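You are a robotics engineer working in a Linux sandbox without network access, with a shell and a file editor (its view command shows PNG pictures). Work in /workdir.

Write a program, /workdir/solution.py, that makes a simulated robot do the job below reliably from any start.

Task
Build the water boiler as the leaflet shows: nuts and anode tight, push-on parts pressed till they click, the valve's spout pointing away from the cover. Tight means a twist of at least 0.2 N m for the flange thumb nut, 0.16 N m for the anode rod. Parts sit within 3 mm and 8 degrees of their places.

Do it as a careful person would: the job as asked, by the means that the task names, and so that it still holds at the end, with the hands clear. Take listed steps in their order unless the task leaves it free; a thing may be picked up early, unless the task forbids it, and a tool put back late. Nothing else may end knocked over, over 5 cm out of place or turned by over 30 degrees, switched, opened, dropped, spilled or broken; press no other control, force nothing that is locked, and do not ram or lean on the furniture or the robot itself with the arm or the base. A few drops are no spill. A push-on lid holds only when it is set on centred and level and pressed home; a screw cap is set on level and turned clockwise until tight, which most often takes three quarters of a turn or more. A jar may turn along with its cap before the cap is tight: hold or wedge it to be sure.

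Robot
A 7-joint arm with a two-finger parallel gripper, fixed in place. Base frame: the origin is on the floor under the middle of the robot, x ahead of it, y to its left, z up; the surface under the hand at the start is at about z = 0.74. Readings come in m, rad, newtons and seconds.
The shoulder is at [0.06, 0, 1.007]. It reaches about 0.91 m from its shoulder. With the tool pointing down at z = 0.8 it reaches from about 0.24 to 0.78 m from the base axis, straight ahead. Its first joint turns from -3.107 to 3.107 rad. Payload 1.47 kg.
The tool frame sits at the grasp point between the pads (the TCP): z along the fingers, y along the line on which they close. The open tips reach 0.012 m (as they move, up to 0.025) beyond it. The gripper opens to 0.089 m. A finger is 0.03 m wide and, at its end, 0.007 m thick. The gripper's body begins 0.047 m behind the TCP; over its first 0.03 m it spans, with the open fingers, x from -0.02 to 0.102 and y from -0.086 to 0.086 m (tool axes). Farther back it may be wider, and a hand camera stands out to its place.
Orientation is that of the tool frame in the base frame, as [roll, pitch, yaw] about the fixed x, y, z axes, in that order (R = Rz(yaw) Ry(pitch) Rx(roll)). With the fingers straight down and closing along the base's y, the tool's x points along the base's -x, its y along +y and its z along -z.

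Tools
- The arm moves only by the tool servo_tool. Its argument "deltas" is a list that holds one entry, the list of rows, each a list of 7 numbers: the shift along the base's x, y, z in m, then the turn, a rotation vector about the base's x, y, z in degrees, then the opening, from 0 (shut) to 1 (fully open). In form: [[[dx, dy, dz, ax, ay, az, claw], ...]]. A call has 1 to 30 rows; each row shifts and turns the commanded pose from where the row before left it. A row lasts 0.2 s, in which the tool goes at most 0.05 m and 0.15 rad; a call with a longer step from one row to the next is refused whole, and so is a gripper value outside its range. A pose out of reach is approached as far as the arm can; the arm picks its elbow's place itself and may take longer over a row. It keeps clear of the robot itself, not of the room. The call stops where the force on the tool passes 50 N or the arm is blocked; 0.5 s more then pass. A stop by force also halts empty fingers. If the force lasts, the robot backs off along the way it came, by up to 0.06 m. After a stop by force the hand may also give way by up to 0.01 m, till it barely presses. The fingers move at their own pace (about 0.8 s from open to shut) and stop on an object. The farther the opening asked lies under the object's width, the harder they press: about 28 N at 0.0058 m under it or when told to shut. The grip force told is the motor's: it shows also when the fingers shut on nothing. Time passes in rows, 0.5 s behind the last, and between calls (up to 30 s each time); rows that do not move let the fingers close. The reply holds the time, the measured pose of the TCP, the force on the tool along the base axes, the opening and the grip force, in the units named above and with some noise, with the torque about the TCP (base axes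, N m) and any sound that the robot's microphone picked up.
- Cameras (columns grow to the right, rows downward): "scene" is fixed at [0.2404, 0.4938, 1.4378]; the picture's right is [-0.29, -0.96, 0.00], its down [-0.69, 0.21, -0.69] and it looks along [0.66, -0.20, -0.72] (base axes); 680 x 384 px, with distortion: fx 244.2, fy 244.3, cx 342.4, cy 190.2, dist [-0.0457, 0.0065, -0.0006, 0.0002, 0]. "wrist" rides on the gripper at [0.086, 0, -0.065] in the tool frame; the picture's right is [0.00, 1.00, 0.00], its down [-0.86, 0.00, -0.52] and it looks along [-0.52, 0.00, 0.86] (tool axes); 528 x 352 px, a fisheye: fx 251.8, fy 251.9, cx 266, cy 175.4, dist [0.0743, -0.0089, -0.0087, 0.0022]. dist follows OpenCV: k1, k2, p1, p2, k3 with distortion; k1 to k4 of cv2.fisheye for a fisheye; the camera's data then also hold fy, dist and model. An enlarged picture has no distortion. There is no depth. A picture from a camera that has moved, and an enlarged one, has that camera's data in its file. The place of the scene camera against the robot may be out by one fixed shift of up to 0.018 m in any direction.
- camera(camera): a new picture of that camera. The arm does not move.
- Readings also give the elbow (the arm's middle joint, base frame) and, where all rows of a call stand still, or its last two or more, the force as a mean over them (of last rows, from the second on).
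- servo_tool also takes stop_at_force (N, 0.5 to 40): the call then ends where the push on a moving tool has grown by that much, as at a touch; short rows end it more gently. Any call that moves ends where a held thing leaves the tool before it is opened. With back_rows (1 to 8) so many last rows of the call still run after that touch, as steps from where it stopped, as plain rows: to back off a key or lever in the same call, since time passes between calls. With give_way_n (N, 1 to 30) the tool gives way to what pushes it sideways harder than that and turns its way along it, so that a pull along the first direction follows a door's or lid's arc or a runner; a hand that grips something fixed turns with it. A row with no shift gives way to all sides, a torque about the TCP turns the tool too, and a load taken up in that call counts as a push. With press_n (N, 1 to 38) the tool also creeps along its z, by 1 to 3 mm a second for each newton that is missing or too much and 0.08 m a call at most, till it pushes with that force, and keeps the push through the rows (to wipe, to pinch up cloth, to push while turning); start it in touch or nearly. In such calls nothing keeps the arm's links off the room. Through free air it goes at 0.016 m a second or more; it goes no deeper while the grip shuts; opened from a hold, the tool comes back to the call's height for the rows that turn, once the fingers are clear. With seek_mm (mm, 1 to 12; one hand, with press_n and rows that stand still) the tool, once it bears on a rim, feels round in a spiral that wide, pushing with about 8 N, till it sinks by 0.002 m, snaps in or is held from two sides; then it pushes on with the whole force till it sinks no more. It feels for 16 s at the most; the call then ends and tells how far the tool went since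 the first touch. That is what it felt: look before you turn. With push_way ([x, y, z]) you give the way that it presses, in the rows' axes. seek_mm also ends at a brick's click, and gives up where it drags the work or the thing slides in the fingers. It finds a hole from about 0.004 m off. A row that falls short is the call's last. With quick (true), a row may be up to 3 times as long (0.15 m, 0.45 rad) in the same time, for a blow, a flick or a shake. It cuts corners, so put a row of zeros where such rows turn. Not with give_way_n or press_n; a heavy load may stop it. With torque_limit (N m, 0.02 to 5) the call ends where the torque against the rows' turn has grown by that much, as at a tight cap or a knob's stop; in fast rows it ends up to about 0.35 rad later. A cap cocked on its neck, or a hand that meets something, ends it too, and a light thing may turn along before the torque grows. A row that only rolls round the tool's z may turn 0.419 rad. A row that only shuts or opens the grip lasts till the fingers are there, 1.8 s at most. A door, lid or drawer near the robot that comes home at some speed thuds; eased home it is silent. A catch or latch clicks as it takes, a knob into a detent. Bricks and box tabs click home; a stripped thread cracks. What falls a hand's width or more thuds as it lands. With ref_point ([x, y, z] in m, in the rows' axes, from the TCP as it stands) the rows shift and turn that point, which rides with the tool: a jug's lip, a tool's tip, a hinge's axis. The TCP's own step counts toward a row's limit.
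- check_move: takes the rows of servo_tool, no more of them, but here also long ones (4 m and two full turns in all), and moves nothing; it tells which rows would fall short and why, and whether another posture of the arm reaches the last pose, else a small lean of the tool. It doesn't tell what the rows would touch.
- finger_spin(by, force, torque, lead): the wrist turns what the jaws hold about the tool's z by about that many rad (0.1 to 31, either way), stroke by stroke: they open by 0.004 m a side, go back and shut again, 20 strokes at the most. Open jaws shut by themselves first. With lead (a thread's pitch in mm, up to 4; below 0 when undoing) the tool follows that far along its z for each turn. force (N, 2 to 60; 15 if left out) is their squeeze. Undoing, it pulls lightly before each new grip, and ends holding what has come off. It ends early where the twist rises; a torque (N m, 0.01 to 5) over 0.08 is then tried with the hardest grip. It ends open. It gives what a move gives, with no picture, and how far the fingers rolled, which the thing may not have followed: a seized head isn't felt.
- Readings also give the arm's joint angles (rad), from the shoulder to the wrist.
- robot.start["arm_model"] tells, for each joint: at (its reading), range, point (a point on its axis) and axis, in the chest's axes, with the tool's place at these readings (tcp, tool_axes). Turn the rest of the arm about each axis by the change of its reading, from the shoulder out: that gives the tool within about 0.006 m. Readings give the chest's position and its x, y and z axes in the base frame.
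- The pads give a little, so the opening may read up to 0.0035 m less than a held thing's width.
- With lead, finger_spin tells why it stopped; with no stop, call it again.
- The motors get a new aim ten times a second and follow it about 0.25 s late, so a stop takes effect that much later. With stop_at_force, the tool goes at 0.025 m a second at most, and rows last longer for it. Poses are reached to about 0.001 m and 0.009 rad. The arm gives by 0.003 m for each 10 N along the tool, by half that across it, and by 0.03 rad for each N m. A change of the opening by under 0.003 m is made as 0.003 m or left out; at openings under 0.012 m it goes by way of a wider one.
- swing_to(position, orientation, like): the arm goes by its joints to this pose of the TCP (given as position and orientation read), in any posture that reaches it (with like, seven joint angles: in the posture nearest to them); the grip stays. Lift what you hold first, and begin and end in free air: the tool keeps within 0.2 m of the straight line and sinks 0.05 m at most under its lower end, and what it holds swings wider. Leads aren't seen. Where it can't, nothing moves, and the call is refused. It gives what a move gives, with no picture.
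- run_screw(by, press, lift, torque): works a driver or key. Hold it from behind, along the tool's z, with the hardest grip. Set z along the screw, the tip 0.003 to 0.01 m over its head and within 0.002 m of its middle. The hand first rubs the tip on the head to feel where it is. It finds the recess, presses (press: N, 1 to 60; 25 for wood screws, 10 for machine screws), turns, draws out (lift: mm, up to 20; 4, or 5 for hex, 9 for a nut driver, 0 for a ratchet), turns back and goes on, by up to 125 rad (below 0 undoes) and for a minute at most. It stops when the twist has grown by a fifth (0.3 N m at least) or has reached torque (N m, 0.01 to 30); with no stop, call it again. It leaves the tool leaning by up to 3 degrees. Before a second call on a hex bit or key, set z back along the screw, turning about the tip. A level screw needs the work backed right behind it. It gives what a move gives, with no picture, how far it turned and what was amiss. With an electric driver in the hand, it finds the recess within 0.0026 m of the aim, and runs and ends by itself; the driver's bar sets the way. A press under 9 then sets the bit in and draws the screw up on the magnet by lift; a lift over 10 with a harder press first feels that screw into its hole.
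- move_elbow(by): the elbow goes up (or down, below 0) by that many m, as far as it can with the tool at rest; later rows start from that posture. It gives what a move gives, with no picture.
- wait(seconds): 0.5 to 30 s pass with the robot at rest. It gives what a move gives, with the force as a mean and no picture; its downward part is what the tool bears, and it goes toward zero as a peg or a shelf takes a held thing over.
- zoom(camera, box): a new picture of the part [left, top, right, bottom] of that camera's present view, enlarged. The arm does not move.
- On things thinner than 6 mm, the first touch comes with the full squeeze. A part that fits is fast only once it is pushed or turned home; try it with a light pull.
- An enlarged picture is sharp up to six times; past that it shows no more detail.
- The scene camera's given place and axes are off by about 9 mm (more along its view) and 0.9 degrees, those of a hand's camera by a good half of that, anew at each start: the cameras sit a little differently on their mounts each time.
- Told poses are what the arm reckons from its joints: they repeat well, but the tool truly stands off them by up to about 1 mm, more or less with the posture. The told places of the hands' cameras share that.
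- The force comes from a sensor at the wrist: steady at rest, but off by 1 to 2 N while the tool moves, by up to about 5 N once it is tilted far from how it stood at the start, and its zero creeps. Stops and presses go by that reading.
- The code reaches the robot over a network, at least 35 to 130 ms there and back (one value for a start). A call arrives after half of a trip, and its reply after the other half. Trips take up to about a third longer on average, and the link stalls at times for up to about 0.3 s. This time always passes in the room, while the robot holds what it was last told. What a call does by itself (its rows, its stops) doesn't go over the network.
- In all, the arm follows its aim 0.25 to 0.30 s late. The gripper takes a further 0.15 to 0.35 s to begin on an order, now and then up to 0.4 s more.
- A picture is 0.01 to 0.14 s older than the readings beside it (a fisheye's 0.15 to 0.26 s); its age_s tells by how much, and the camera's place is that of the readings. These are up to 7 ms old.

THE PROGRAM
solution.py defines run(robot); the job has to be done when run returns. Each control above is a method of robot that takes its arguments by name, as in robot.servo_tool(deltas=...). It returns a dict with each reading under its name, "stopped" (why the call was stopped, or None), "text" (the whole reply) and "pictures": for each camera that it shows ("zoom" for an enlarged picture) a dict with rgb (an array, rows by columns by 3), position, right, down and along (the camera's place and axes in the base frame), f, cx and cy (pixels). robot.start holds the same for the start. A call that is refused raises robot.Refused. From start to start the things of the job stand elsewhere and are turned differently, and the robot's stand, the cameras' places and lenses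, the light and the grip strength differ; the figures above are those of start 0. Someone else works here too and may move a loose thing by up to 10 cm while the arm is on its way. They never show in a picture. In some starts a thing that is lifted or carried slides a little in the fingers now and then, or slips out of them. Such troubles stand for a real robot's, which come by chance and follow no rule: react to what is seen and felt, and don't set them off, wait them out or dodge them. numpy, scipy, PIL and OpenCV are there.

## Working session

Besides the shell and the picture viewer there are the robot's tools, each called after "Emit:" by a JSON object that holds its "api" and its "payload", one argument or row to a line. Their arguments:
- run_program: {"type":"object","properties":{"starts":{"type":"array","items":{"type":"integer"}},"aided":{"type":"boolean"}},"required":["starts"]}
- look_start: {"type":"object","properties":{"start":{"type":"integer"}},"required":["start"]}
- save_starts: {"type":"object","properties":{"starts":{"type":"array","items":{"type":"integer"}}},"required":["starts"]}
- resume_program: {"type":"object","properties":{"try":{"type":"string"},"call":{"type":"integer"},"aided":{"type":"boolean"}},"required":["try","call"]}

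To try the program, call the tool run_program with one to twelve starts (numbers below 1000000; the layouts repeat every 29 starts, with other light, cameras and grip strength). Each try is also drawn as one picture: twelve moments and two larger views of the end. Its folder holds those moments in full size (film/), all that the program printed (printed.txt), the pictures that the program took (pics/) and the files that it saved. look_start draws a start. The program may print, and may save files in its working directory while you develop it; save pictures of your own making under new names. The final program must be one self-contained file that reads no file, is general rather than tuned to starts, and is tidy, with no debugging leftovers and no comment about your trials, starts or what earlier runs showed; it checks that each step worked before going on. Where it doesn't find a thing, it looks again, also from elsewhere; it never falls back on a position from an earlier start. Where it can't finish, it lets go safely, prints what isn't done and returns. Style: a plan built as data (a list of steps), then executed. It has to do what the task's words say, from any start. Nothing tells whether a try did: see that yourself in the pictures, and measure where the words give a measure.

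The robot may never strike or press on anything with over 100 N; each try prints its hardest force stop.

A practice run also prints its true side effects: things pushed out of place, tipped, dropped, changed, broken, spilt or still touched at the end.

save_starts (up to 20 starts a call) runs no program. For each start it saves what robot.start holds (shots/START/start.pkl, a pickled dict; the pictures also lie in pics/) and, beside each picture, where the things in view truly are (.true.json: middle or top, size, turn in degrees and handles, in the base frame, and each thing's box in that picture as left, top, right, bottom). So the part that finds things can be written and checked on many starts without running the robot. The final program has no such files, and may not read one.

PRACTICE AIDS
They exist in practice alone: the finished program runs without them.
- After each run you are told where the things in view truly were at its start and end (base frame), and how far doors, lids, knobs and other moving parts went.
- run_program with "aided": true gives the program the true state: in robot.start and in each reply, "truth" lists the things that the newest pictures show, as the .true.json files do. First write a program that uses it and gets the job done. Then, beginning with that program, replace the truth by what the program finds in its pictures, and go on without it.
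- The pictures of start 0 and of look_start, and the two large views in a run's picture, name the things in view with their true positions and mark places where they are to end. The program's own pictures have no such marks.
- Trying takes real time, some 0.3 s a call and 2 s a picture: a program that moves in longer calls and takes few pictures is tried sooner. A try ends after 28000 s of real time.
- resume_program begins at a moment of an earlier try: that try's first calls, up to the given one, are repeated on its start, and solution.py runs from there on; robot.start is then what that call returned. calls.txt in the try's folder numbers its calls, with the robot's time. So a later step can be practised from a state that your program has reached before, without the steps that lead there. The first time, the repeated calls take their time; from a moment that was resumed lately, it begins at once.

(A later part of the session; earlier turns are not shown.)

```bash
cd /workdir && cat src/62_study.py | sed -n 1,170p; ./tr.sh 023 14
```

```text
# ---------------------------------------------------------------- things that have tumbled

PALETTE = list(COLOURS)
WAYS = np.array([np.sqrt(1 - z * z) * level(2.39996 * k) + z * UP for k, z in enumerate(np.linspace(-0.996, 0.996, 250))])


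@functools.lru_cache(maxsize=None)
def aspects(shape):
    """For each of the ways: points spread over what is seen of a shape from there, their colours, and the area seen."""
    axis, step = np.linspace(-1.1 * shape.reach, 1.1 * shape.reach, 60, retstep=True)
    screen, points, colours, areas = np.array(list(itertools.product(axis, axis, [0]))), [], [], []
    for way in WAYS:
        eye = shape.middle + (0.15 + 2 * shape.reach) * way
        rays = unit(shape.middle + apply(turn(*swing_onto(UP, way)), screen) - eye)
        far, which = shape.cast(np.eye(4), eye, rays)
        hits = np.flatnonzero(which >= 0)
        picked = hits[np.linspace(0, len(hits) - 1, 160).astype(int)]
        points.append(eye + rays[picked] * far[picked, None])
        colours.append([PALETTE.index(shape.solids[k].colour) for k in which[picked]])
        areas.append(len(hits) * step ** 2)
    return np.array(points), np.array(colours), np.array(areas)


class Surprise:
    """For each colour, how much likelier it makes the pixels of a picture than the known things do."""

    def __init__(self, picture, known, area):
        likeness, size = picture.likeness, picture.likeness["table"].shape
        self.picture, self.rays = picture, picture.rays(2 * np.moveaxis(np.indices(size)[::-1], 0, -1))
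        self.far = (TABLE_Z - picture.eye[2]) / np.minimum(self.rays[..., 2], -1e-3)
        cells = cell_of(picture.eye + self.rays * self.far[..., None])
        colours = np.where(area[cells[..., 0], cells[..., 1]], "table", "anything")
        for shape, pose in [(hand_at(picture.width).shape, picture.tool), *known]:
            far, which = (values.reshape(size) for values in shape.cast(pose, picture.eye, self.rays.reshape(-1, 3)))
            painted = "anything" if shape is SHAPES["leaflet"] else np.array([s.colour for s in shape.solids])[which]
            colours, self.far = np.where(far < self.far, painted, colours), np.minimum(far, self.far)
        expected = np.max([cv2.dilate(np.uint8(colours == colour), np.ones((5, 5), np.uint8)) * likeness.get(colour, 255)
                           for colour in np.unique(colours)], axis=0)
        self.gains = np.log((np.float32([likeness[colour] for colour in PALETTE]) + 50) / (np.float32(expected) + 30))
        self.gains[:, ~np.isin(colours, PALETTE)] = 0

    def gain(self, shape, rotations, origins):
        """How much likelier the picture is with the shape at each of many poses."""
        points, colours, areas = aspects(shape)
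        eyes = np.einsum("kij,ki->kj", rotations, self.picture.eye - origins) - shape.middle
        ways = (eyes @ WAYS.T).argmax(1)
        points = points[ways] @ rotations.transpose(0, 2, 1) + origins[:, None]
        pixels = self.picture.project(points)
        seen = self.picture.holds(pixels)
        columns, rows = np.moveaxis(np.rint(pixels / 2).astype(int) * seen[..., None], -1, 0)
        seen &= norm(points - self.picture.eye) < self.far[rows, columns] + 2 * MM
        return (self.gains[colours[ways], rows, columns] * seen).mean(1) * areas[ways] / areas.mean()

    def spots(self, shape):
        """Points round which much of a shape's colours shows, each with the share of it that does."""
        _, colours, areas = aspects(shape)
        pixel = 2 * np.median(self.far) / self.picture.f
        window, shown = (int(2 * shape.reach / pixel) | 1,) * 2, 0.0
        for colour, count in zip(*np.unique(colours, return_counts=True)):
            fresh = cv2.morphologyEx(np.float32(self.gains[colour] > 1), cv2.MORPH_OPEN, np.ones((3, 3), np.uint8))
            amount = cv2.boxFilter(fresh, -1, window, normalize=False, borderType=cv2.BORDER_CONSTANT) * pixel ** 2 / areas.mean()
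            shown = shown + np.sqrt(np.clip(amount * colours.size / count, 0, 1)) * count / colours.size
        shown = cv2.GaussianBlur(shown ** 2, (0, 0), window[0] / 6)
        peaks = np.argwhere((shown > 0.15) & (shown == ndimage.maximum_filter(shown, window)))
        return [(shown[row, column], self.picture.eye + self.rays[row, column] * (self.far[row, column] - shape.reach / 2))
                for row, column in peaks]


def hunt(surprises, shape, centre, relief):
    """Lets many random poses climb toward what the pictures show; returns the best few that differ."""
    chance, skin = np.random.default_rng(0), (shape.skin - shape.middle)[::len(shape.skin) // 150 + 1]

    def judge(rotations, middles):
        points = skin @ rotations.transpose(0, 2, 1) + middles[:, None]
        middles[:, 2] += np.maximum(TABLE_Z - points[..., 2].min(1), -np.maximum(relief.room(points, 4).min(1) - 2 * MM, 0))
        return sum(s.gain(shape, rotations, middles - rotations @ shape.middle) for s in surprises)

    rotations = Rotation.random(800, 0).as_matrix()
    middles = centre + chance.normal(0, 0.01 + 0.15 * shape.reach, (800, 3))
    worth = judge(rotations, middles)
    for count, size in zip(np.geomspace(300, 40, 60).astype(int), np.geomspace(0.3, 0.02, 60)):
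        kept = np.argsort(-worth)[:count]
        rotations, middles, worth = rotations[kept], middles[kept], worth[kept]
        steps = chance.normal(0, size, (count, 6)) * (chance.random((count, 6)) < 0.6)
        turned, shifted = rotations @ Rotation.from_rotvec(steps[:, :3] * [1.5, 1.5, 4]).as_matrix(), middles + 0.7 * shape.reach * steps[:, 3:]
        new_worth = judge(turned, shifted)
        better = new_worth > worth
        rotations[better], middles[better], worth[better] = turned[better], shifted[better], new_worth[better]
    poses = []
    for k in np.argsort(-worth):
        if all(angle_between(rotations[k][:, 2], pose[:3, 2]) > 25 * DEG for pose in poses):
            poses.append(pose_of(middles[k] - rotations[k] @ shape.middle, rotations[k]))
    return poses[:3]


def end_over_end(shape, pose):
    return pose @ turn_about(shape.middle * UP, (np.pi, 0, 0))


def plumbed(shape, pose):
    """The pose with its axis made vertical if it nearly is."""
    swing = swing_onto(pose[:3, 2], np.copysign(UP, pose[2, 2]))
    return turn_about(apply(pose, shape.middle), swing) @ pose if norm(swing) < 5 * DEG else pose


def appraise(surprises, shape, pose, others):
    """How well pictures from several sides bear a pose out: a worth to rank poses by, and a trust."""
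    pictures, worth, borne, borders = [s.picture for s in surprises], 0.0, 0.0, 0.0
    for surprise, picture in zip(surprises, pictures):
        seen = fit_shape([picture], shape, pose, (0.5, 0.5, 0.5, 0.5, 0.5, 0.5), others=others)[0]
        outline = Outline(picture, shape, seen, 4, others, 5000)
        girth = 2 * np.sqrt(np.pi * aspects(shape)[2].mean()) / outline.gap
        offset, strength = outline.nearest(1.0)
        support = (np.abs(offset) < 1.5) * strength
        worth += (support - 0.4).sum() / girth + 0.5 * surprise.gain(shape, seen[None, :3, :3], seen[None, :3, 3])[0]
        borne, borders = borne + support[outline.border].sum(), borders + max(outline.border.sum(), 0.3 * girth)
    return worth / len(pictures), trust_from(borne / borders, colour_match(pictures, shape, pose, others))


def find_pose(surprises, shape, seeds, others, relief):
    """The pose of a shape that may lie in any way near the first of some likely poses, and the trust in it."""
    pictures, found = [s.picture for s in surprises], hunt(surprises, shape, apply(seeds[0], shape.middle), relief)
    swing = min(3 * MM / shape.reach / DEG, 7)
    guesses = [*seeds, *found, *(end_over_end(shape, pose) for pose in (seeds[0], *found[:2]))]
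    poses = [plumbed(shape, fit_shape(pictures, shape, pose, (2.5, 2.5, 3, swing, swing, 3), pose, others)[0]) for pose in guesses]
    verdicts = [appraise(surprises, shape, pose, others) for pose in poses]
    return poses[verdicts.index(max(verdicts))], max(verdicts)[1]


def fit_held(picture, shape, expected, others, area):
    """The pose of a shape between the fingers, where it may have slid or swung about the pads."""
    axes, closing = turn(z=heading(picture.tool[:3, 1]) - np.pi / 2), picture.tool[:3, 1]
    pads = UP * apply(inverse(expected) @ picture.tool, 0.018 * UP)
    pivot, twist = apply(expected, pads), 0.5 if shape is SHAPES["valve"] else 3
    nod = 3 if any(shape is SHAPES[kind] for kind in PEGS) else 0.3
    seen, share = fit_shape([picture], shape, expected, (2, 1, 2.5, 0.5, nod, twist), axes, others, pads)
    if share < 0.7:
        surprise, swings = Surprise(picture, others, area), np.arange(-90, 91, 6) * DEG
        slides = [shift(*apply(axes, (x * MM, 0, z * MM))) for x in range(-6, 7, 3) for z in range(-9, 4, 3)]
        poses = np.array([[slide @ turn_about(pivot, swing * closing) @ expected for slide in slides] for swing in swings])
        gains = np.array([surprise.gain(shape, row[:, :3, :3], row[:, :3, 3]) for row in poses])
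        guesses = [poses[k, gains[k].argmax()] for k in np.argsort(-gains.max(1))[:5:2]]
        guesses += [turn_about(pivot, swing * DEG * closing) @ expected for swing in (0, -15, 15, -30, 30)]
        fits = [seen] + [fit_shape([picture], shape, guess, (3, 1, 4, 0.5, 6, twist), axes, others, pads)[0] for guess in guesses]
        seen = max(fits, key=lambda fit: appraise([surprise], shape, fit, others)[0] - 0.15 * (fit is not fits[0])
                   - 0.2 * min(norm(turn_between(expected, fit)), 0.5))
    if shape.is_round:
        seen = seen @ turn(z=heading((inverse(seen) @ turn(*swing_onto(expected[:3, 2], seen[:3, 2])) @ expected)[:3, 0]))
    if shape.reach < 0.035:   # one picture tells distance poorly, so small parts are taken to slide downward only
        ray, ahead = apply(seen, pads) - picture.eye, axes[:3, 0]
        seen = shift(*ray * ((pivot - apply(seen, pads)) @ ahead) / max(ray @ ahead, 0.03)) @ seen
    return seen


def spout_turn(picture, pose):
    """By how much the spout of an upright valve, seen from above, stands off the x axis of a pose."""
    probes = np.array(list(itertools.product(np.arange(20, 29), np.arange(-8, 8.1, 0.5), [31.5]))) * MM
    signs, yaws = np.where(np.abs(probes[:, 1]) < 4.4 * MM, 1, -1), np.arange(-180, 180, 0.5) * DEG
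    pixels = picture.project([apply(pose @ turn(z=yaw), probes) for yaw in yaws])
    shown = ndimage.gaussian_filter1d(sample(np.float32(picture.likeness["brass"]), pixels / 2) @ signs, 4, mode="wrap")
    return yaws[shown.argmax()]


1: The boiler is built.
  TROUBLE[470] the fingers did not close on the anode as they should [put_on, fetch, restage, take]
2: The boiler is built.
    [476]  {} f [0.1, -0.2, 0.0] w 0.0206 0.1 | stopped in row 2: the held thing left the tool
  TROUBLE[476] the anode is not in the fingers [put_on, insert, travel, glide, check_hold]
  TROUBLE[518] the arm did not get where it was going (None) [attempt, put_on, insert, travel, glide]
  TROUBLE[521] the arm did not get where it was going (stopped in row 17: the force on the tool passed its limit at 52 N (the readings are from after the stop)
  TROUBLE[1098] the fingers met something on the way to the valve [put_on, fetch, restage, take]
3: The boiler is built.
  TROUBLE[900] the blue collar is caught on its way [attempt, put_on]
4: The boiler is built.
  TROUBLE[1056] the blue collar is caught on its way [attempt, put_on]
5: The boiler is built.
  TROUBLE[959] the blue collar is caught on its way [attempt, put_on]
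6: The boiler is built.
    [123]  {} f [0.2, -0.3, 0.5] w 0.0429 0.0 | stopped in row 30: the held thing left the tool
  TROUBLE[123] the gasket is not in the fingers [put_on, insert, travel, glide, check_hold]
    [166]  {} f [0.0, -0.2, 0.1] w 0.0429 0.0 | stopped in row 2: the held thing left the tool
  TROUBLE[166] the gasket is not in the fingers [put_on, insert, travel, glide, check_hold]
21: Not done: lamp, knob, blue collar, red collar, pip
    [174]  {} f [0.4, -0.1, -0.5] w 0.0101 0.0 | heard: thud / stopped in row 5: the held thing left the tool
  TROUBLE[174] the bush is not in the fingers [put_on, insert, travel, glide, check_hold]
  TROUBLE[272] the fingers did not close on the bush as they should [attempt, put_on, fetch, take]
    [636]  {} f [0.3, 0.7, -0.6] w 0.0283 0.0 | stopped in row 5: the held thing left the tool
  TROUBLE[636] the thermostat is not in the fingers [put_on, insert, travel, glide, check_hold]
    [793]  {} f [-0.3, 1.7, 0.5] w 0.0256 16.8 | stops so far: 1 / stopped in row 1: the arm was blocked (hand on something outside)
  TROUBLE[793] the arm did not get where it was going (stopped in row 1: the arm was blocked (hand on something outside)
  lamp: the arm did not get where it was going (stopped in row 1: the arm was blocked (hand on something outside)
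    [797]  {} f [0.1, 0.9, -0.9] w 0.0189 0.1 | heard: thud / stops so far: 1 / stopped in row 5: the held thing left the tool
  TROUBLE[797] the lamp is not in the fingers [put_aside, set_down, travel, glide, check_hold]
    [842]  {} f [0.4, 1.7, -1.5] w 0.0416 0.1 | stops so far: 2 / stopped in row 1: the arm was blocked (arm near the robots body)
  TROUBLE[842] the arm did not get where it was going (stopped in row 1: the arm was blocked (arm near the robots body)
  lamp: the arm did not get where it was going (stopped in row 1: the arm was blocked (arm near the robots body)
    [843]  {stop_at_force: 15} f [0.0, 1.5, -0.8] w 0.0888 0.1 | stops so far: 3 / stopped in row 2: the arm was blocked (arm near the robots body)
22: The boiler is built.
    [281] swing_to REFUSED it found no way there; nothing moved
  TROUBLE[281] swing_to was refused (it found no way there; nothing moved) [<genexpr>, <genexpr>, view_from_above, swing, call]
    [618]  {} f [-0.2, 0.6, 1.4] w 0.0148 0.0 | stopped in row 3: the held thing left the tool
  TROUBLE[846] the red collar is caught on its way [attempt, put_on]
23: The boiler is built.
25: The boiler is built.
    [324]  {} f [0.2, -0.4, 0.4] w 0.0159 0.1 | stopped in row 2: the held thing left the tool
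  TROUBLE[324] the nut is not in the fingers [put_on, insert, travel, glide, check_hold]
  TROUBLE[995] the blue collar is caught on its way [attempt, put_on]
  TROUBLE[1095] the red collar is caught on its way [attempt, put_on]
    [1165]  {} f [1.2, 0.1, -0.5] w 0.0227 0.1 | stopped in row 11: the held thing left the tool
  TROUBLE[1165] the pipe cap is not in the fingers [put_on, insert, travel, glide, check_hold]
  TROUBLE[1251] the pipe cap did not go into its place [attempt, put_on, insert]
26: The boiler is built.
28: The boiler is built.
    [559]  {} f [-1.0, -0.2, -0.4] w 0.0288 0.2 | stopped in row 21: the held thing left the tool
  TROUBLE[559] the thermostat is not in the fingers [restage, set_down, travel, glide, check_hold]
```

```bash
cd /workdir && ./lg.sh 023 3 "=== blue collar" "=== pipe cap" | head -80
```

```text
=== blue collar [848] t 2053.7 cpu 123
 take[853] blue collar at [0.435 0.469 0.745] tilt 0 lean 0 0 roll 0.0 cost 1.4 w 36.0 52.0 grip [-0. -0. 27.4] truth d[-0. -0. 0.] tilt 0 yaw 48.0 z [0, 11]
 fit[857] take blue collar d [-0.1 -1. -0.3] [ 0. 0. -0.] 0.86
 held w 0.036 20.3 f [ 0. 0.6 -0.1] q [ 0.67 0.69 0.27 1.66 -0.24 0.82 0.18]
 fit[867] fit_held blue collar d [-0.3 -0.2 -0.4] [0.2 0.2 0.1] 0.95
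 fit[868] look_at_tank tank d [ 1.3 -1.9 0.2] [-0. -0.1 -0. ] 0.94
 fit[868] look_at_tank tank d [ 1.3 -1.9 0.2] [-0. -0.1 -0. ] 0.94
 fit[867] sight gasket d [ 0.3 -0.1 -0.2] [ 0. 0. -0.] 0.9
 [870] sv {'stop_at_force': 5} f [-0.3, 0.4, -0.2] w 0.036 20.5 | stopped in row 4 touch
 foot [124. -48.4 131.1]
 [871] sv {'stop_at_force': 5} f [0.0, 0.3, -0.2] w 0.036 19.9 | stopped in row 3 touch
 foot [123.8 -47.9 128.7]
 [872] sv {'stop_at_force': 5} f [-0.1, 0.7, -0.2] w 0.036 20.1 | stopped in row 3 touch
 foot [123.3 -47.8 126.7]
 [873] sv {'stop_at_force': 5} f [-0.3, 0.7, 0.8] w 0.036 20.2 | stopped in row 3 touch
 foot [123.6 -47.7 126.2]
 release[873] foot [123.6 -47.7 126.2] tilt 0.2 f [-0.3 0.7 0.8] truth d[1. 1. 1.] tilt 22 yaw 0.0 z [121, 145]
 STUDY[900] blue collar views 5 trust 0.95 at [ 0.445 -0.207 0.873] tilt 23 truth d[ 0. 1. -0.] tilt 21 yaw 0.0 z [121, 145]
TROUBLE[900] the blue collar is caught on its way ['build', 'persist', '<lambda>', 'attempt', 'put_on']
blue collar: the blue collar is caught on its way.
 STUDY[922] blue collar views 5 trust 0.96 at [ 0.445 -0.207 0.873] tilt 22 truth d[ 0. 1. -0.] tilt 21 yaw 0.0 z [121, 145]
 STUDY[951] blue collar views 5 trust 0.95 at [ 0.445 -0.207 0.873] tilt 22 truth d[ 0. 1. -0.] tilt 21 yaw 0.0 z [121, 145]
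 take[951] blue collar at [ 0.445 -0.207 0.873] tilt 22 lean -20 0 roll 0.19 cost 1.5 w 36.0 52.0 grip [ 0. -0. 26.4] truth d[ 0. 1. -0.] tilt 21 yaw 0.0 z [121, 145]
 fit[955] take blue collar d [-0.7 0.3 -0.7] [-0. -1.8 3.3] 0.95
 held w 0.036 20.3 f [-0.2 0.5 0. ] q [-0.56 0.26 0.18 1.88 -0.21 1.38 0.18]
 fit[964] fit_held blue collar d [-0.8 0.2 -1. ] [ 0.8 -0.8 -0.3] 0.93
 fit[965] look_at_tank tank d [ 1.2 -1.4 -0.4] [-0. 0. -0.1] 0.89
 fit[965] look_at_tank tank d [ 1.2 -1.4 -0.4] [-0. 0. -0.1] 0.89
 fit[964] sight gasket d [ 0. -0.4 -0.1] [-0. -0. -0.] 0.85
 [967] sv {'stop_at_force': 5} f [-0.4, 0.8, 0.8] w 0.036 20.1 | stopped in row 9 touch
 foot [123.4 -49.1 99.2]
 release[967] foot [123.4 -49.1 99.2] tilt 0.2 f [-0.4 0.8 0.8] truth d[1. 0. 1.] tilt 0 yaw -2.0 z [100, 111]
 fit[971] look_at_tank tank d [ 1.2 -1.4 -0.3] [-0.1 0. -0. ] 0.87
 fit[971] look_at_tank tank d [ 1.2 -1.4 -0.3] [-0.1 0. -0. ] 0.87
 fit[972] looks_home blue collar d [-0.1 -0.2 -0.6] [-0.6 -1.1 0. ] 0.93
 LOOKS HOME blue collar True
The blue collar is in place.
=== red collar [972] t 2260.8 cpu 164
 take[978] red collar at [0.356 0.003 0.744] tilt 0 lean 0 0 roll 0.0 cost 2.9 w 36.0 52.0 grip [ 0. 0. 28.4] truth d[0. 1. 1.] tilt 0 yaw -27.0 z [0, 11]
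 fit[982] take red collar d [ 1.4 0.7 -0.1] [ 0. 0. -0.] 0.85
 held w 0.0351 18.1 f [-0.3 0.4 -0.6] q [-0.06 -0.14 0.08 2.86 0.02 0.42 2.79]
 fit[992] fit_held red collar d [ 0.1 -0.2 0. ] [-0. 0.2 0. ] 0.91
 fit[993] look_at_tank tank d [ 1.2 -0.8 -0.2] [-0. -0. 0.] 0.94
 fit[993] look_at_tank tank d [ 1.2 -0.8 -0.2] [-0. -0. 0.] 0.93
 fit[992] sight gasket d [ 0.2 0.3 -0.2] [0. 0. 0.] 0.89
 [995] sv {'stop_at_force': 5} f [-0.2, -0.4, 0.0] w 0.0349 17.7 | stopped in row 7 touch
 foot [123.4 50.8 115.6]
 [996] sv {'stop_at_force': 5} f [0.3, -2.5, -0.2] w 0.0349 17.4 | stopped in row 5 touch
 foot [123.5 51.2 106.4]
 nudge [ 0.2 -0.7 0. ] -> [ 0.4 -1. 0.4] z 874.9
 [998] sv {'stop_at_force': 5} f [-0.1, 0.3, -0.3] w 0.0349 17.0 | stopped in row 3 touch
 foot [123.2 51.1 99.4]
 release[998] foot [123.2 51.1 99.4] tilt 0.2 f [-0.1 0.3 -0.3] truth d[-0. 1. 1.] tilt 1 yaw -148.0 z [100, 111]
 fit[1002] look_at_tank tank d [ 1.1 -0.9 0.1] [ 0.1 -0. 0. ] 0.94
 fit[1002] look_at_tank tank d [ 1. -1. 0.1] [ 0.1 -0. 0. ] 0.94
 fit[1003] looks_home red collar d [ 0.2 -0.1 -1.1] [ 1.1 -0.2 -0. ] 0.88
 LOOKS HOME red collar True
The red collar is in place.
=== pipe cap [1003] t 2313.9 cpu 169
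```

```bash
cd /workdir && cat dev.py | head -70; for s in 4 5 22 25; do echo "--- $s"; ./lg.sh 023 $s "=== blue collar" "=== pipe cap" | grep -E "take\[|sight|fit_held|foot|STUDY|seek" | head -24 | cut -c1-150; done
```

```text
import os
os.environ['OPENBLAS_NUM_THREADS']='1'; os.environ['OMP_NUM_THREADS']='1'
import sys,glob,json,pickle,os,time
_src=''.join(open(f).read() for f in sorted(glob.glob('/workdir/src/*.py')))
open('/workdir/_all.py','w').write(_src)
sys.path.insert(0,'/workdir')
from _all import *
from mont import mont,pic
np.set_printoptions(precision=4,suppress=True,linewidth=170)
def raw(f):
    d=json.load(open(f.replace('.png','.json'))); d['rgb']=cv2.imread(f)[...,::-1].copy(); return d
def zooms(run): return sorted(glob.glob(f'/workdir/runs/{run}*/pics/*_zoom.png'),key=lambda f:int(os.path.basename(f).split('_')[0]))
TOLD=None
def told_of(run):
    d=json.load(open(glob.glob(f'/workdir/runs/{run}*/pics/000_wrist.json')[0])); return d
NOM=pose_of((.0871,.0001,-.0648),Rotation.from_matrix(np.array([[0,1,0],[-.856,0,-.517],[-.517,0,.856]]).T).as_matrix())
def load(f,mount=NOM,w=.0887): return Picture(raw(f),NOM,mount,w)
def draw(p,items,scale=1,others=()):
    im=cv2.resize(p.rgb[...,::-1].astype('u1'),None,fx=scale,fy=scale,interpolation=cv2.INTER_CUBIC)
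    for sh,po in items:
        o=Outline(p,sh,po,1,others,count=3000)
        for u,b in zip(o.pixels,o.border): cv2.circle(im,tuple(int(v) for v in ((u+.5)*scale-.5)*16),8,(0,255,0) if b else (255,0,255),-1,cv2.LINE_AA,4)
    return im
def fit_dims(make,dims,fixed,obs,poses,posefree,mount,fitmount,spreads=(5,4,3,2,1.5,1.2,1,1),sig=1.5,told=NOM):
    """obs: list of (picture, pose index); posefree: 6 plays in mm/deg (base axes)"""
    names=[k for k in dims if k not in fixed]; dims=dict(dims); d0=dict(dims); poses=list(poses); nd=len(names); n=nd+6*len(poses)+6
    play=np.r_[[sig]*nd,np.tile(np.array(posefree)*np.repeat([MM,DEG],3),len(poses)),np.repeat([10*MM,1*DEG],3)*fitmount]
    for spread in spreads:
        sh=make(**dims); alt=[make(**{**dims,k:dims[k]+1e-4}) for k in names]; H=np.eye(n); g=np.zeros(n); g[:nd]=[(d0[k]-dims[k])/sig for k in names]; ss=[]
        for p,i in obs:
            p.remount(mount); o=Outline(p,sh,poses[i],int(2*spread+2),count=1500)
            if len(o.points)<5: continue
            gap=max(3*p.pixel_size(apply(poses[i],sh.middle)),sh.reach/60); E=sh.edges(poses[i],p.eye,gap); J=np.zeros((len(o.points),n))
            for j,a in enumerate(alt):
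                E2=a.edges(poses[i],p.eye,gap)
                if E2.shape==E.shape: J[:,j]=((E2[o.index,:3]-E[o.index,:3])*o.slope).sum(1)/1e-4
            J[:,nd+6*i:nd+6*i+6]=o.motion(pose_of(poses[i][:3,3])); J[:,-6:]=-o.motion(p.camera); J*=play
            off,st=o.nearest(spread); w=o.weight*st/(1+(off/spread)**2)**2; H+=J.T@(J*w[:,None]); g+=J.T@(off*w); ss.append(np.sqrt((w*off**2).sum()/w.sum()))
        s=np.linalg.solve(H,g)*play
        for j,k in enumerate(names): dims[k]+=s[j]
        for i in range(len(poses)): poses[i]=moved(poses[i],pose_of(poses[i][:3,3]),s[nd+6*i:nd+6*i+6])
        mount=mount@shift(*s[-6:-3])@turn(*s[-3:])
    for p,i in obs: p.remount(mount)
    print({k:round(float(v),2) for k,v in dims.items()},'rms',np.round(ss,2))
    return dims,poses,mount
def survey_data(s):
    D=pickle.load(open(f'/workdir/data/{s}.pkl','rb'))
    for k in('tiles','cal'):
        for d in D[k]: d['rgb']=cv2.imdecode(d['rgb'],1)
    return D

def lying(foot,axis,x=None):
    z=unit(axis); x=unit(np.cross(UP,z)) if x is None else unit(x-z*(z@x)); return pose_of(foot,np.c_[x,np.cross(z,x),z])
NAMES={'boiler tank':'tank','flange gasket':'gasket','heating element':'element','insulating bush':'bush','flange thumb nut':'nut','anode cap':'anode cap','terminal cover':'cover','thermostat knob':'knob','red pipe collar':'red collar','blue pipe collar':'blue collar','pipe end cap':'pipe cap','rod thermostat':'thermostat','anode rod':'anode','safety valve':'valve'}
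def colour_samples(P,things,out,n=60):
    rng=np.random.default_rng(0)
    for p in P:
        vis=[(k,po) for k,po in things if p.holds(p.project(apply(po,SHAPES[k].skin))).any()]
        for k,po in vis:
            u=p.project(apply(po,SHAPES[k].skin)); lo,hi=np.clip(u.min(0)-14,3,524),np.clip(u.max(0)+14,3,524); px=rng.uniform(lo,hi,(400,2)); labs=[]
            for d in((0,0),(1.7,0),(-1.7,0),(0,1.7),(0,-1.7)):
                rays=p.rays(px+d); far=np.full(len(px),9.); lab=np.full(len(px),'table',object)
                for k2,p2 in vis+[('hand',p.tool)]:
                    sh=SHAPES.get(k2) or hand_at(p.width).shape; t,wi=sh.cast(p2,p.eye,rays); m=t<far; far[m]=t[m]; lab[m]=np.array([k2+'/'+x.colour for x in sh.solids],object)[wi[m]]
                labs.append(lab)
            ok=np.all([l==labs[0] for l in labs],0); v=sample(p.tones,px[None])[0]
            for l in set(labs[0][ok]):
                if l.startswith(k+'/') or (l=='table' and k not in('element','stand','leaflet','anode')): out.setdefault(l,[]).append(v[ok&(labs[0]==l)][:n])
def fit_tone(v):
    w=np.ones(len(v))
--- 4
 STUDY[1015] blue collar views 5 trust 0.91 at [0.172 0.633 0.747] tilt 0 truth d[ 0. -1. -2.] tilt 0 yaw -41.0 z [0, 11]
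 take[1015] blue collar at [0.172 0.633 0.747] tilt 0 lean 0 0 roll 0.0 cost 1.2 w 36.0 52.0 grip [-0. 0. 26.4] truth d[ 0. -1. -2.] tilt 0 yaw -41.0 
 fit[1027] fit_held blue collar d [-0.4 -0.2 -1.5] [-0.3 0.3 -0.1] 0.92
 fit[1027] sight gasket d [ 0.3 0. -0.2] [-0. 0. -0.] 0.92
 foot [122.2 -52. 131.2]
 foot [122.1 -51.6 130.7]
 [1032] sv {'press_n': 8, 'seek_mm': 3} f [0.7, 0.1, 1.2] w 0.0355 27.0 | went: [-0.0009, -0.0004, -0.0046] / stopped in row 10: it sank and bears aga
 foot [122.1 -52.8 124.6]
 foot [122.1 -52.8 124.5]
 release[1033] foot [122.1 -52.8 124.5] tilt 0.3 f [ 0.4 -0.1 1.2] truth d[1. 0. 0.] tilt 12 yaw -98.0 z [120, 142]
 STUDY[1056] blue collar views 5 trust 0.94 at [0.446 0.324 0.872] tilt 13 truth d[ 0. -0. -1.] tilt 12 yaw -98.0 z [120, 142]
 STUDY[1077] blue collar views 5 trust 0.95 at [0.446 0.324 0.872] tilt 13 truth d[ 0. -0. -1.] tilt 12 yaw -98.0 z [120, 142]
 take[1082] blue collar at [0.446 0.324 0.87 ] tilt 13 lean -10 0 roll -0.14 cost 1.4 w 36.0 52.0 grip [ 0. 0. 26.4] truth d[0. 0. 1.] tilt 12 yaw -98
 fit[1095] fit_held blue collar d [-0.6 -1. 0.4] [-0.9 -0.3 -0.6] 0.89
 fit[1095] sight gasket d [ 0.3 0.2 -0.2] [ 0. -0. 0.] 0.88
 foot [122.3 -52. 131.3]
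 foot [122. -52.9 100.4]
 release[1099] foot [122. -52.9 100.4] tilt 0.3 f [0.4 0.2 0.8] truth d[-0. 0. 0.] tilt 1 yaw -92.0 z [101, 112]
 take[1113] red collar at [0.047 0.517 0.744] tilt 0 lean 0 0 roll 0.0 cost 1.4 w 36.0 52.0 grip [ 0. 0. 27.4] truth d[-1. -1. 1.] tilt 0 yaw 67.0 z [
 fit[1127] fit_held red collar d [-0.5 -0.7 0.6] [-0.4 0.2 -0. ] 0.91
 fit[1127] sight gasket d [ 0.6 -0.3 -0.1] [-0. -0. -0.] 0.77
 foot [122.2 51.2 99.3]
 release[1130] foot [122.2 51.2 99.3] tilt 0.4 f [0.1 0.1 1.4] truth d[1. 0. 0.] tilt 0 yaw 27.0 z [100, 111]
--- 5
 take[914] blue collar at [0.297 0.285 0.745] tilt 0 lean 0 0 roll 0.0 cost 1.4 w 36.0 52.0 grip [ 0. 0. 27.4] truth d[-1. 0. 0.] tilt 0 yaw -158.0 z 
 fit[927] fit_held blue collar d [-0.9 -0.7 0.1] [-0.4 0.2 -0.1] 0.88
 fit[927] sight gasket d [ 0.4 0. -0.2] [ 0. -0. -0.] 0.88
 foot [121.1 -49.9 126.3]
 foot [121.2 -50. 126.2]
 release[931] foot [121.2 -50. 126.2] tilt 0.3 f [0.1 0.8 1.6] truth d[0. 1. 0.] tilt 22 yaw 169.0 z [119, 148]
 STUDY[959] blue collar views 5 trust 0.93 at [ 0.437 -0.058 0.874] tilt 23 truth d[ 0. 1. -1.] tilt 22 yaw 170.0 z [119, 148]
 STUDY[987] blue collar views 5 trust 0.91 at [ 0.437 -0.057 0.874] tilt 23 truth d[ 0. 0. -1.] tilt 22 yaw 170.0 z [119, 148]
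 STUDY[1017] blue collar views 5 trust 0.94 at [ 0.437 -0.057 0.875] tilt 23 truth d[ 0. 0. -2.] tilt 22 yaw 170.0 z [119, 148]
 take[1017] blue collar at [ 0.437 -0.057 0.875] tilt 23 lean -20 2 roll 0.13 cost 1.6 w 36.0 52.0 grip [-4.1 -0. 26.4] truth d[ 0. 0. -2.] tilt 22 ya
 fit[1030] fit_held blue collar d [-0.3 -0.1 -1.3] [ 0.5 -0.3 -0.1] 0.94
 fit[1030] sight gasket d [ 0.2 -0.1 -0.1] [ 0. -0. 0.] 0.9
 foot [121.5 -50. 129. ]
 foot [121.3 -50.2 127.8]
 [1035] sv {'press_n': 8, 'seek_mm': 3} f [0.5, -0.2, 0.8] w 0.0348 17.9 | went: [-0.0019, 0.0001, -0.0046] / stopped in row 10: it sank and bears aga
 foot [121.2 -52. 123.2]
 foot [121.3 -52. 123.1]
 release[1036] foot [121.3 -52. 123.1] tilt 1.0 f [-0.3 0. 1.8] truth d[ 0. -0. 0.] tilt 11 yaw 157.0 z [120, 141]
 STUDY[1063] blue collar views 5 trust 0.82 at [ 0.435 -0.058 0.847] tilt 0 truth d[-0. 0. -2.] tilt 0 yaw 156.0 z [100, 111]
 take[1070] red collar at [0.613 0.172 0.746] tilt 0 lean -5 -5 roll 0.0 cost 1.6 w 36.0 52.0 grip [ 0.5 -0. 27.3] truth d[-1. 1. -1.] tilt 0 yaw -158
 fit[1083] fit_held red collar d [-1.1 0.4 -0.7] [ 0.2 0.8 -0.3] 0.75
 fit[1083] sight gasket d [ 0.1 0.1 -0.1] [-0. 0. -0.] 0.71
 foot [122.6 48.1 130.5]
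 foot [122. 48.1 99.8]
--- 22
 take[778] blue collar at [0.562 0.45 0.744] tilt 0 lean 0 0 roll 0.0 cost 1.9 w 36.0 52.0 grip [ 0. -0. 28.4] truth d[-0. -0. 1.] tilt 0 yaw 71.0 z [
 fit[792] fit_held blue collar d [0.6 0.2 1.1] [ 0.4 -0.4 -0.1] 0.87
 fit[792] sight gasket d [-0.3 -0.1 -0.1] [ 0. -0. 0.] 0.85
 release[795] foot [122.1 -50.5 99.2] tilt 0.1 f [-1. 0.7 4.4] truth d[-0. -0. 0.] tilt 0 yaw -98.0 z [100, 111]
 take[806] red collar at [0.314 0.379 0.746] tilt 0 lean -5 -5 roll 0.0 cost 1.9 w 36.0 52.0 grip [ 0.5 -0. 28.3] truth d[-0. -0. -1.] tilt 0 yaw -110
 fit[819] fit_held red collar d [-0.8 -0.2 -0. ] [ 0.2 -0.2 -0. ] 0.87
 fit[819] sight gasket d [ 0.5 0.2 -0.3] [ 0. 0. -0.] 0.85
 foot [122.7 49.8 130.8]
 foot [122.5 49.8 126.1]
 foot [122.5 49.8 126.1]
 release[824] foot [122.5 49.8 126.1] tilt 0.1 f [0.3 0.3 1. ] truth d[ 0. 0. -0.] tilt 15 yaw -86.0 z [120, 144]
 STUDY[846] red collar views 5 trust 0.92 at [0.606 0.096 0.873] tilt 16 truth d[ 0. 0. -1.] tilt 15 yaw -86.0 z [120, 144]
 STUDY[868] red collar views 5 trust 0.92 at [0.606 0.096 0.873] tilt 16 truth d[ 0. 0. -1.] tilt 15 yaw -86.0 z [120, 144]
 take[872] red collar at [0.606 0.096 0.871] tilt 16 lean -10 4 roll 0.14 cost 1.8 w 36.0 52.0 grip [-4.4 -0. 27.3] truth d[0. 0. 1.] tilt 15 yaw -86.
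 foot [120.2 49.7 134.7]
 foot [118.8 49.9 152.8]
 fit[885] fit_held red collar d [-1. 0. 1.1] [ 0.4 -0. -0. ] 0.82
 fit[885] sight gasket d [ 0.2 0.3 -0.2] [-0. -0. -0.] 0.87
 foot [122.2 49.8 131.2]
 foot [122.5 49.7 129.1]
 foot [122.8 49.6 129.3]
 [891] sv {'press_n': 8, 'seek_mm': 3} f [0.5, 0.5, 1.2] w 0.0356 26.3 | went: [-0.0014, -0.0009, -0.0272] / stopped in row 10: it sank and bears agai
 foot [121.6 49.4 99.4]
 foot [121.4 49.4 99.4]
--- 25
 take[953] blue collar at [-0.004 0.489 0.744] tilt 0 lean 0 0 roll 0.0 cost 1.4 w 36.0 52.0 grip [-0. -0. 27.4] truth d[-0. 0. 1.] tilt 0 yaw 11.0 z 
 fit[966] fit_held blue collar d [-0.1 -0. 0.5] [ 0.3 -0. -0. ] 0.9
 fit[966] sight gasket d [ 0.1 -0. -0. ] [ 0. -0. 0.] 0.89
 foot [122.1 -49.2 130.5]
 foot [122.6 -49.3 124.8]
 foot [122.6 -49.3 124.8]
 release[971] foot [122.6 -49.3 124.8] tilt 0.4 f [0.9 0.6 0.6] truth d[0. 1. 1.] tilt 15 yaw -43.0 z [122, 142]
 STUDY[995] blue collar views 5 trust 0.96 at [0.323 0.354 0.872] tilt 15 truth d[-1. 0. -0.] tilt 15 yaw -42.0 z [122, 142]
 STUDY[1018] blue collar views 5 trust 0.96 at [0.323 0.354 0.873] tilt 13 truth d[-1. 0. -1.] tilt 15 yaw -42.0 z [122, 142]
 take[1022] blue collar at [0.322 0.353 0.87 ] tilt 13 lean -10 1 roll -0.11 cost 1.4 w 36.0 52.0 grip [-0.1 0. 26.4] truth d[-0. 1. 2.] tilt 15 yaw -
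 fit[1035] fit_held blue collar d [0.3 0.1 1.1] [-0. 1.2 -0.2] 0.67
 fit[1035] sight gasket d [ 0. 0. -0.] [0. 0. 0.] 0.88
 foot [122.3 -49.8 130.1]
 foot [121.9 -49.8 129.9]
 [1040] sv {'press_n': 8, 'seek_mm': 3} f [0.6, 1.1, 0.3] w 0.0356 24.8 | went: [0.0004, -0.0009, -0.0016] / stopped in row 10: it sank and bears agai
 foot [123. -48.9 98.7]
 foot [123. -49. 98.7]
 release[1041] foot [123. -49. 98.7] tilt 0.5 f [0.9 0.9 0.3] truth d[1. 0. 1.] tilt 0 yaw -97.0 z [100, 111]
 take[1052] red collar at [0.226 0.637 0.743] tilt 0 lean 0 0 roll 0.0 cost 2.0 w 36.0 52.0 grip [ 0. -0. 29.4] truth d[-1. 1. 2.] tilt 0 yaw 144.0 z 
 fit[1065] fit_held red collar d [-0.4 -0.2 2. ] [ 0.1 -0.1 0.1] 0.91
 fit[1065] sight gasket d [ 0.1 0. -0.1] [-0. -0. -0.] 0.84
 foot [121. 51. 131.3]
 foot [120.8 50.7 128.8]
 foot [120.7 50.8 125.5]
```

```bash
cd /workdir && sed -n 70,140p dev.py | cut -c1-260; cat ov.py; cat trc.py
```

```text
    w=np.ones(len(v))
    for _ in range(15):
        m=np.average(v,0,w); d=v-m; C=(d*w[:,None]).T@d/len(v); m2=(d@np.linalg.inv(C)*d).sum(1); w=(6+3)/(6+m2)
    L=np.linalg.cholesky(C+np.diag([.1,.015,.012])**2)
    return tuple(round(float(x),2) for x in np.r_[m,L[np.tril_indices(3)]])
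def tiles(s):
    M,T=pickle.load(open('/workdir/data/cal.pkl','rb'))[s]; D=survey_data(s); P=[Picture(d,D['told'],M,.0887) for d in D['tiles']]; t=table_tint(P)
    for p in P: p.tint=t
    return D,P,T
def rgbmosaic(P,z=.74,cell=.002):
    X,Y=np.meshgrid(np.arange(1.2,-.3,-cell),np.arange(1.1,-.8,-cell),indexing='ij'); G=np.stack([X,Y,0*X+z],-1); im=np.zeros((*X.shape,3),'u1'); best=np.full(X.shape,1e9)
    for p in P:
        u=p.project(G); d=norm(u-[264,240]); m=p.holds(u)&(d<best); im[m]=sample(p.rgb,u)[m][:,::-1]; best[m]=d[m]
    return im,lambda q:np.int32(np.stack([(1.1-q[...,1])/cell,(1.2-q[...,0])/cell],-1))
ALL=[0,7,10,21,1,4,8,13,18,19,22,23,24,25,27,28]

def recs(run,s):
    d=f'/workdir/runs/{run}_start{s}'; D=pickle.load(open(d+'/rec.pkl','rb'))
    def picture(r): return Picture(raw(pic(d,r['n'])),D['told'],D['mount'],r['width'],D['tint'])
    return D,picture

def studies(run,s):
    d=f'/workdir/keep/{run}_start{s}'; D=pickle.load(open(d+'/rec.pkl','rb')); D['dir']=d
    D['stud']=[r for r in D['stud'] if r.get('pics')]
    for r in D['stud']: r['n']=r['pics'][-1][0]
    return D
def state(D,n,what=None):
    r=min((r for r in D['stud'] if what in(None,r['what'])),key=lambda r:abs(r['n']-n)) if not isinstance(n,dict) else n
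    sc=Scene(D['shoulder']); sc.set_table(D['corners']); sc.things=[Thing(k,SHAPES[k],p,t) for k,p,t in r['things']]; sc.tank=sc.things[0]
    for k,p in r['built']: sc.tank.shape=sc.tank.shape.joined(SHAPES[k],p)
    return r,sc,sc.things[r['index']],[Picture(raw(pic(D['dir'],m)),D['told'],D['mount'],w,D['tint']) for m,w in r['pics']]
def builder(D,sc):
    B=Builder.__new__(Builder); B.arm=Arm.__new__(Arm); B.arm.kinematics=Kinematics(D['model']); B.arm.mount=D['mount']; B.scene=sc; B.held=None; return B
# ov.py cols scale RUN:START:n[,n..] ...  (n suffixed r = raw, f = first fit only)
import sys,pickle,glob,cv2,numpy as np,os
from mont import mont,pic
if os.path.exists('v/a.png'): os.remove('v/a.png')
ims=[]; sc=float(sys.argv[2])
for a in sys.argv[3:]:
    run,s,ns=a.split(':'); d=f'runs/{run}_start{s}'; R=pickle.load(open(d+'/rec.pkl','rb'))['rec']
    for n in ns.split(','):
        k=int(n.rstrip('rf')); im=cv2.imread(pic(d,k)); im=cv2.resize(im,None,fx=sc,fy=sc,interpolation=cv2.INTER_AREA if sc<1 else cv2.INTER_CUBIC)
        rs=[r for r in R if r['n']==k]; best={}
        for r in rs:
            if r['kind'] not in best or (r['share']>best[r['kind']]['share']+.05 and 'f' not in n): best[r['kind']]=r
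        if 'r' not in n:
            for r in best.values():
                for u,b in zip(r['px'][::2],r['border'][::2]): cv2.circle(im,tuple(int(v) for v in ((u+.5)*sc-.5)*16),8,(0,255,0) if b else (255,0,255),-1,cv2.LINE_AA,4)
        cv2.putText(im,f'{s}:{n}',(3,14),0,.5,(0,0,255),1); ims.append(im)
mont(ims,'v/a.png',int(sys.argv[1]))
exec(open('dev.py').read())
run,s,a,b=sys.argv[1:5]
D=pickle.load(open(f'keep/{run}_start{s}/rec.pkl','rb'))
for n,t,p,q,f,w,ff in D['trace']:
    if int(a)<=n<=int(b): print(n,round(t),p[:3,3].round(3),p[:3,2].round(2),q.round(2),f,w,ff)
```

```bash
cd /workdir && cat > ex/t_col.py <<'E'
exec(open('dev.py').read())
kinds=sys.argv[1].split(',')
for d in sorted(glob.glob('keep/*')):
    if d[5:8] not in sys.argv[2].split(','): continue
    D=pickle.load(open(d+'/rec.pkl','rb')); R=D['rec']; T=D['trace']
    for i,r in enumerate(R):
        if r['who']=='fit_held' and r['kind'] in kinds:
            s=[q for q in R[i:i+30] if q['who']=='sight' and q['n']==r['n']]
            if not s or 'final' not in r and d[5:8]!='019': continue
            s=s[0]; held=r.get('final',r['out']); grip=inverse(r['tool'])@held
            st=min((p for p in PLAN if p.part==r['kind']),key=lambda p:norm((s['out']@p.pose(0))[:2,3]-held[:2,3]))
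            pipe=s['out']@st.pose(0); ax=turn(z=heading(r['tool'][:3,0]))[:3,:3]
            out=[]
            for n,t,p,q,f,w,ff in T:
                if r['n']<n<r['n']+9 and ff>5:
                    o=((p@grip)[:3,3]-pipe[:3,3])@ax/MM; out.append('(%.1f %.1f %.0f)'%tuple(o))
            stud=[q for q in D.get('stud',[]) if q['what']=='study' and q.get('pics') and r['n']<q['pics'][0][0]<r['n']+25]
            rawd=((r['out'][:3,3]-held[:3,3])@ax/MM).round(1)
            print(d[5:],r['n'],r['kind'][:3],'raw',rawd,'g',(grip[:3,3]/MM).round(1),' '.join(out),('TILT '+str((stud[0]['pose'][:3,2]@ax).round(2))) if stud else '')
E
python3 ex/t_col.py "blue collar,red collar" 019,022,023 | cut -c1-230
```

```text
022_start12 288 blu raw [-0.8  0.1 -1.5] g [-10.    0.1  28.5] (-0.4 0.5 138) (-0.2 -0.6 100) 
022_start12 316 red raw [-1.5  0.1 -1.4] g [-0.3  0.2 27.3] (0.2 0.4 137) (-0.4 -0.0 100) 
022_start20 265 blu raw [-0.2 -0.  -0.2] g [-4.8  0.1 28. ] (0.6 0.5 137) (0.4 0.4 131) (0.7 -0.0 130) (-0.1 -1.1 98) (0.1 -1.0 98) 
022_start20 297 red raw [-1.1 -0.  -1. ] g [ 0.9  0.2 29.1] (-0.5 0.1 138) (-0.0 -0.3 99) 
022_start26 279 blu raw [-0. -0. -0.] g [ 1.   0.1 30.7] (-1.0 -0.3 138) (-0.2 -0.1 130) (-0.4 -0.3 100) 
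022_start26 310 red raw [-1.  -0.  -0.9] g [-0.3 -0.1 27.7] (0.7 0.4 137) (1.2 0.3 100) 
022_start9 251 blu raw [-0.9 -0.  -0.8] g [ 0.5  0.1 26.9] (0.2 0.1 138) (0.4 -0.2 132) (0.9 -0.5 131) (-2.3 1.0 99) (-2.1 0.6 99) 
022_start9 281 red raw [-0.7 -0.  -0.7] g [ 0.   0.1 26.5] (-0.4 -0.4 137) (-0.3 -0.3 100) 
023_start1 880 blu raw [-1.  0. -1.] g [-0.1  0.2 26.7] (-0.2 0.1 138) (-0.7 -0.4 100) 
023_start1 908 red raw [-0.7  0.  -0.7] g [-0.   0.2 27.1] (-0.1 0.1 138) (-0.8 -0.8 100) 
023_start2 925 blu raw [ 1.1 -0.1  1. ] g [-6.7  0.  30.4] (0.1 -0.2 156) (0.3 -0.2 156) (0.1 0.4 138) (0.4 0.3 100) 
023_start2 929 blu raw [-0.2  0.  -0.3] g [-6.7 -0.  30.4] (0.2 0.3 138) (0.4 0.1 100) 
023_start2 956 red raw [-0.3  0.  -0.3] g [ 0.2 -0.  27.8] (-0.6 -0.1 138) (-0.8 -0.0 124) (-0.7 -0.0 124) TILT [ 0. -0.  1.]
023_start22 792 blu raw [-0.5  0.  -0.5] g [-0.3 -0.4 27.5] (-0.3 -0.3 137) (0.0 0.2 99) 
023_start22 819 red raw [-0.7  0.  -0.6] g [ 1.  -0.4 28. ] (0.1 -0.1 137) (0.9 -0.3 131) (0.7 -0.3 126) (0.7 -0.3 126) TILT [ 0.27 -0.05  0.96]
023_start22 885 red raw [-0.9  0.  -1. ] g [-4.4 -0.4 25.3] (0.7 -0.1 138) (0.4 0.0 131) (0.6 -0.1 129) (0.9 -0.2 130) (-0.3 -0.5 100) (-0.4 -0.5 100) 
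023_start23 1045 blu raw [-0.3 -0.  -0.5] g [-12.2   0.6  27.8] (-0.8 0.4 137) (-0.4 0.3 99) 
023_start23 1073 red raw [-0.5 -0.  -0.4] g [-0.4  0.4 29. ] (-0.6 0.3 137) (-0.3 0.6 130) (-1.2 0.4 122) (-1.2 0.4 122) TILT [ 0. -0.  1.]
023_start25 966 blu raw [-0.1  0.  -0.1] g [-0.1 -0.1 26.9] (-0.4 0.0 138) (0.2 0.4 130) (-0.2 0.4 125) (-0.2 0.4 125) TILT [0.26 0.   0.96]
023_start25 1035 blu raw [ 0.3 -0.   0.3] g [-0.5 -0.1 26.2] (-0.3 0.8 138) (-0.3 0.9 130) (0.1 1.1 130) (-0.4 -0.3 99) (-0.4 -0.3 99) 
023_start25 1065 red raw [-0.5  0.  -0.4] g [ 0.4 -0.1 27.3] (0.8 0.1 138) (0.4 0.4 131) (0.5 0.7 129) (0.7 0.6 125) (0.7 0.6 125) TILT [ 0.27 -0.    0.96]
023_start25 1134 red raw [-1.8  0.  -1.6] g [-0.2 -0.1 23.7] (0.3 -0.7 137) (0.5 -0.6 132) (0.9 -0.1 131) (-0.6 0.1 101) (-0.6 -0.1 101) (-0.5 0.0 101) (-0.5 -0.1 101) 
023_start26 824 blu raw [0.3 0.  0.4] g [-4.9  0.2 29.9] (0.4 0.2 138) (0.6 0.3 130) (0.4 -0.3 129) (-0.3 0.3 98) (0.1 0.2 98) 
023_start26 855 red raw [-1.  -0.  -0.9] g [ 0.3  0.1 27.5] (0.5 0.1 138) (0.8 -0.0 100) 
023_start28 882 blu raw [-0.2 -0.  -0.2] g [-8.6  0.3 28.1] (-0.4 0.8 138) (0.4 0.8 131) (-0.3 0.2 124) (-0.2 0.2 124) TILT [ 0. -0.  1.]
023_start28 935 red raw [-0.6 -0.  -0.5] g [-3.7  0.3 27.5] (1.2 0.4 138) (0.5 0.2 132) (0.9 0.2 132) (0.2 0.1 100) (0.5 0.1 100) 
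023_start3 867 blu raw [-0.3  0.  -0.3] g [-0.3  0.1 27.6] (-0.2 -0.2 138) (-0.1 0.0 131) (0.4 0.2 129) (0.5 0.7 127) (0.6 0.4 126) TILT [ 0.38 -0.03  0.92]
023_start3 964 blu raw [-0.8  0.1 -0.8] g [ 0.3  0.1 26.3] (-0.6 0.5 138) (-0.5 0.3 100) 
023_start3 992 red raw [-0.2  0.  -0.1] g [-0.2  0.1 28.3] (0.2 1.3 138) (-0.9 0.5 116) (-1.0 0.1 107) (-1.0 0.1 107) (-0.7 0.2 100) 
023_start4 1027 blu raw [-0.5 -0.  -0.4] g [-0.1 -0.  27.3] (-0.4 0.3 138) (0.0 0.4 131) (0.5 0.5 131) (-0.7 0.4 125) (-0.7 0.4 125) TILT [ 0.22 -0.02  0.98]
023_start4 1095 blu raw [-1.2 -0.  -1.1] g [ 0.1 -0.  24.9] (-0.4 0.5 138) (0.1 0.0 132) (-0.6 0.7 101) 
023_start4 1127 red raw [-0.8 -0.  -0.7] g [ 0.  -0.1 26.2] (0.6 -0.4 138) (0.9 0.0 101) 
023_start5 927 blu raw [-1.2 -0.  -1.2] g [ 0.3  0.1 25.7] (0.2 0.1 137) (1.1 0.1 126) (1.0 0.1 126) TILT [ 0.39 -0.03  0.92]
023_start5 1030 blu raw [-0.3 -0.  -0.3] g [-4.7  0.  28.2] (-0.1 0.7 138) (0.8 0.6 129) (0.6 0.7 128) (-1.2 0.5 123) (-1.1 0.4 123) TILT [-0.  0.  1.]
023_start5 1083 red raw [-1.1 -0.  -1. ] g [-0.   0.  26.8] (0.3 0.4 138) (0.5 0.1 131) (0.3 0.7 101) TILT [0. 0. 1.]
023_start6 910 blu raw [-0.6 -0.  -0.6] g [ 0.3 -0.1 27.4] (0.3 -0.1 138) (-0.1 -0.3 99) 
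023_start6 938 red raw [-0.3 -0.  -0.3] g [ 0.2 -0.1 27.5] (-0.7 0.4 138) (-0.8 -0.3 99) 
```

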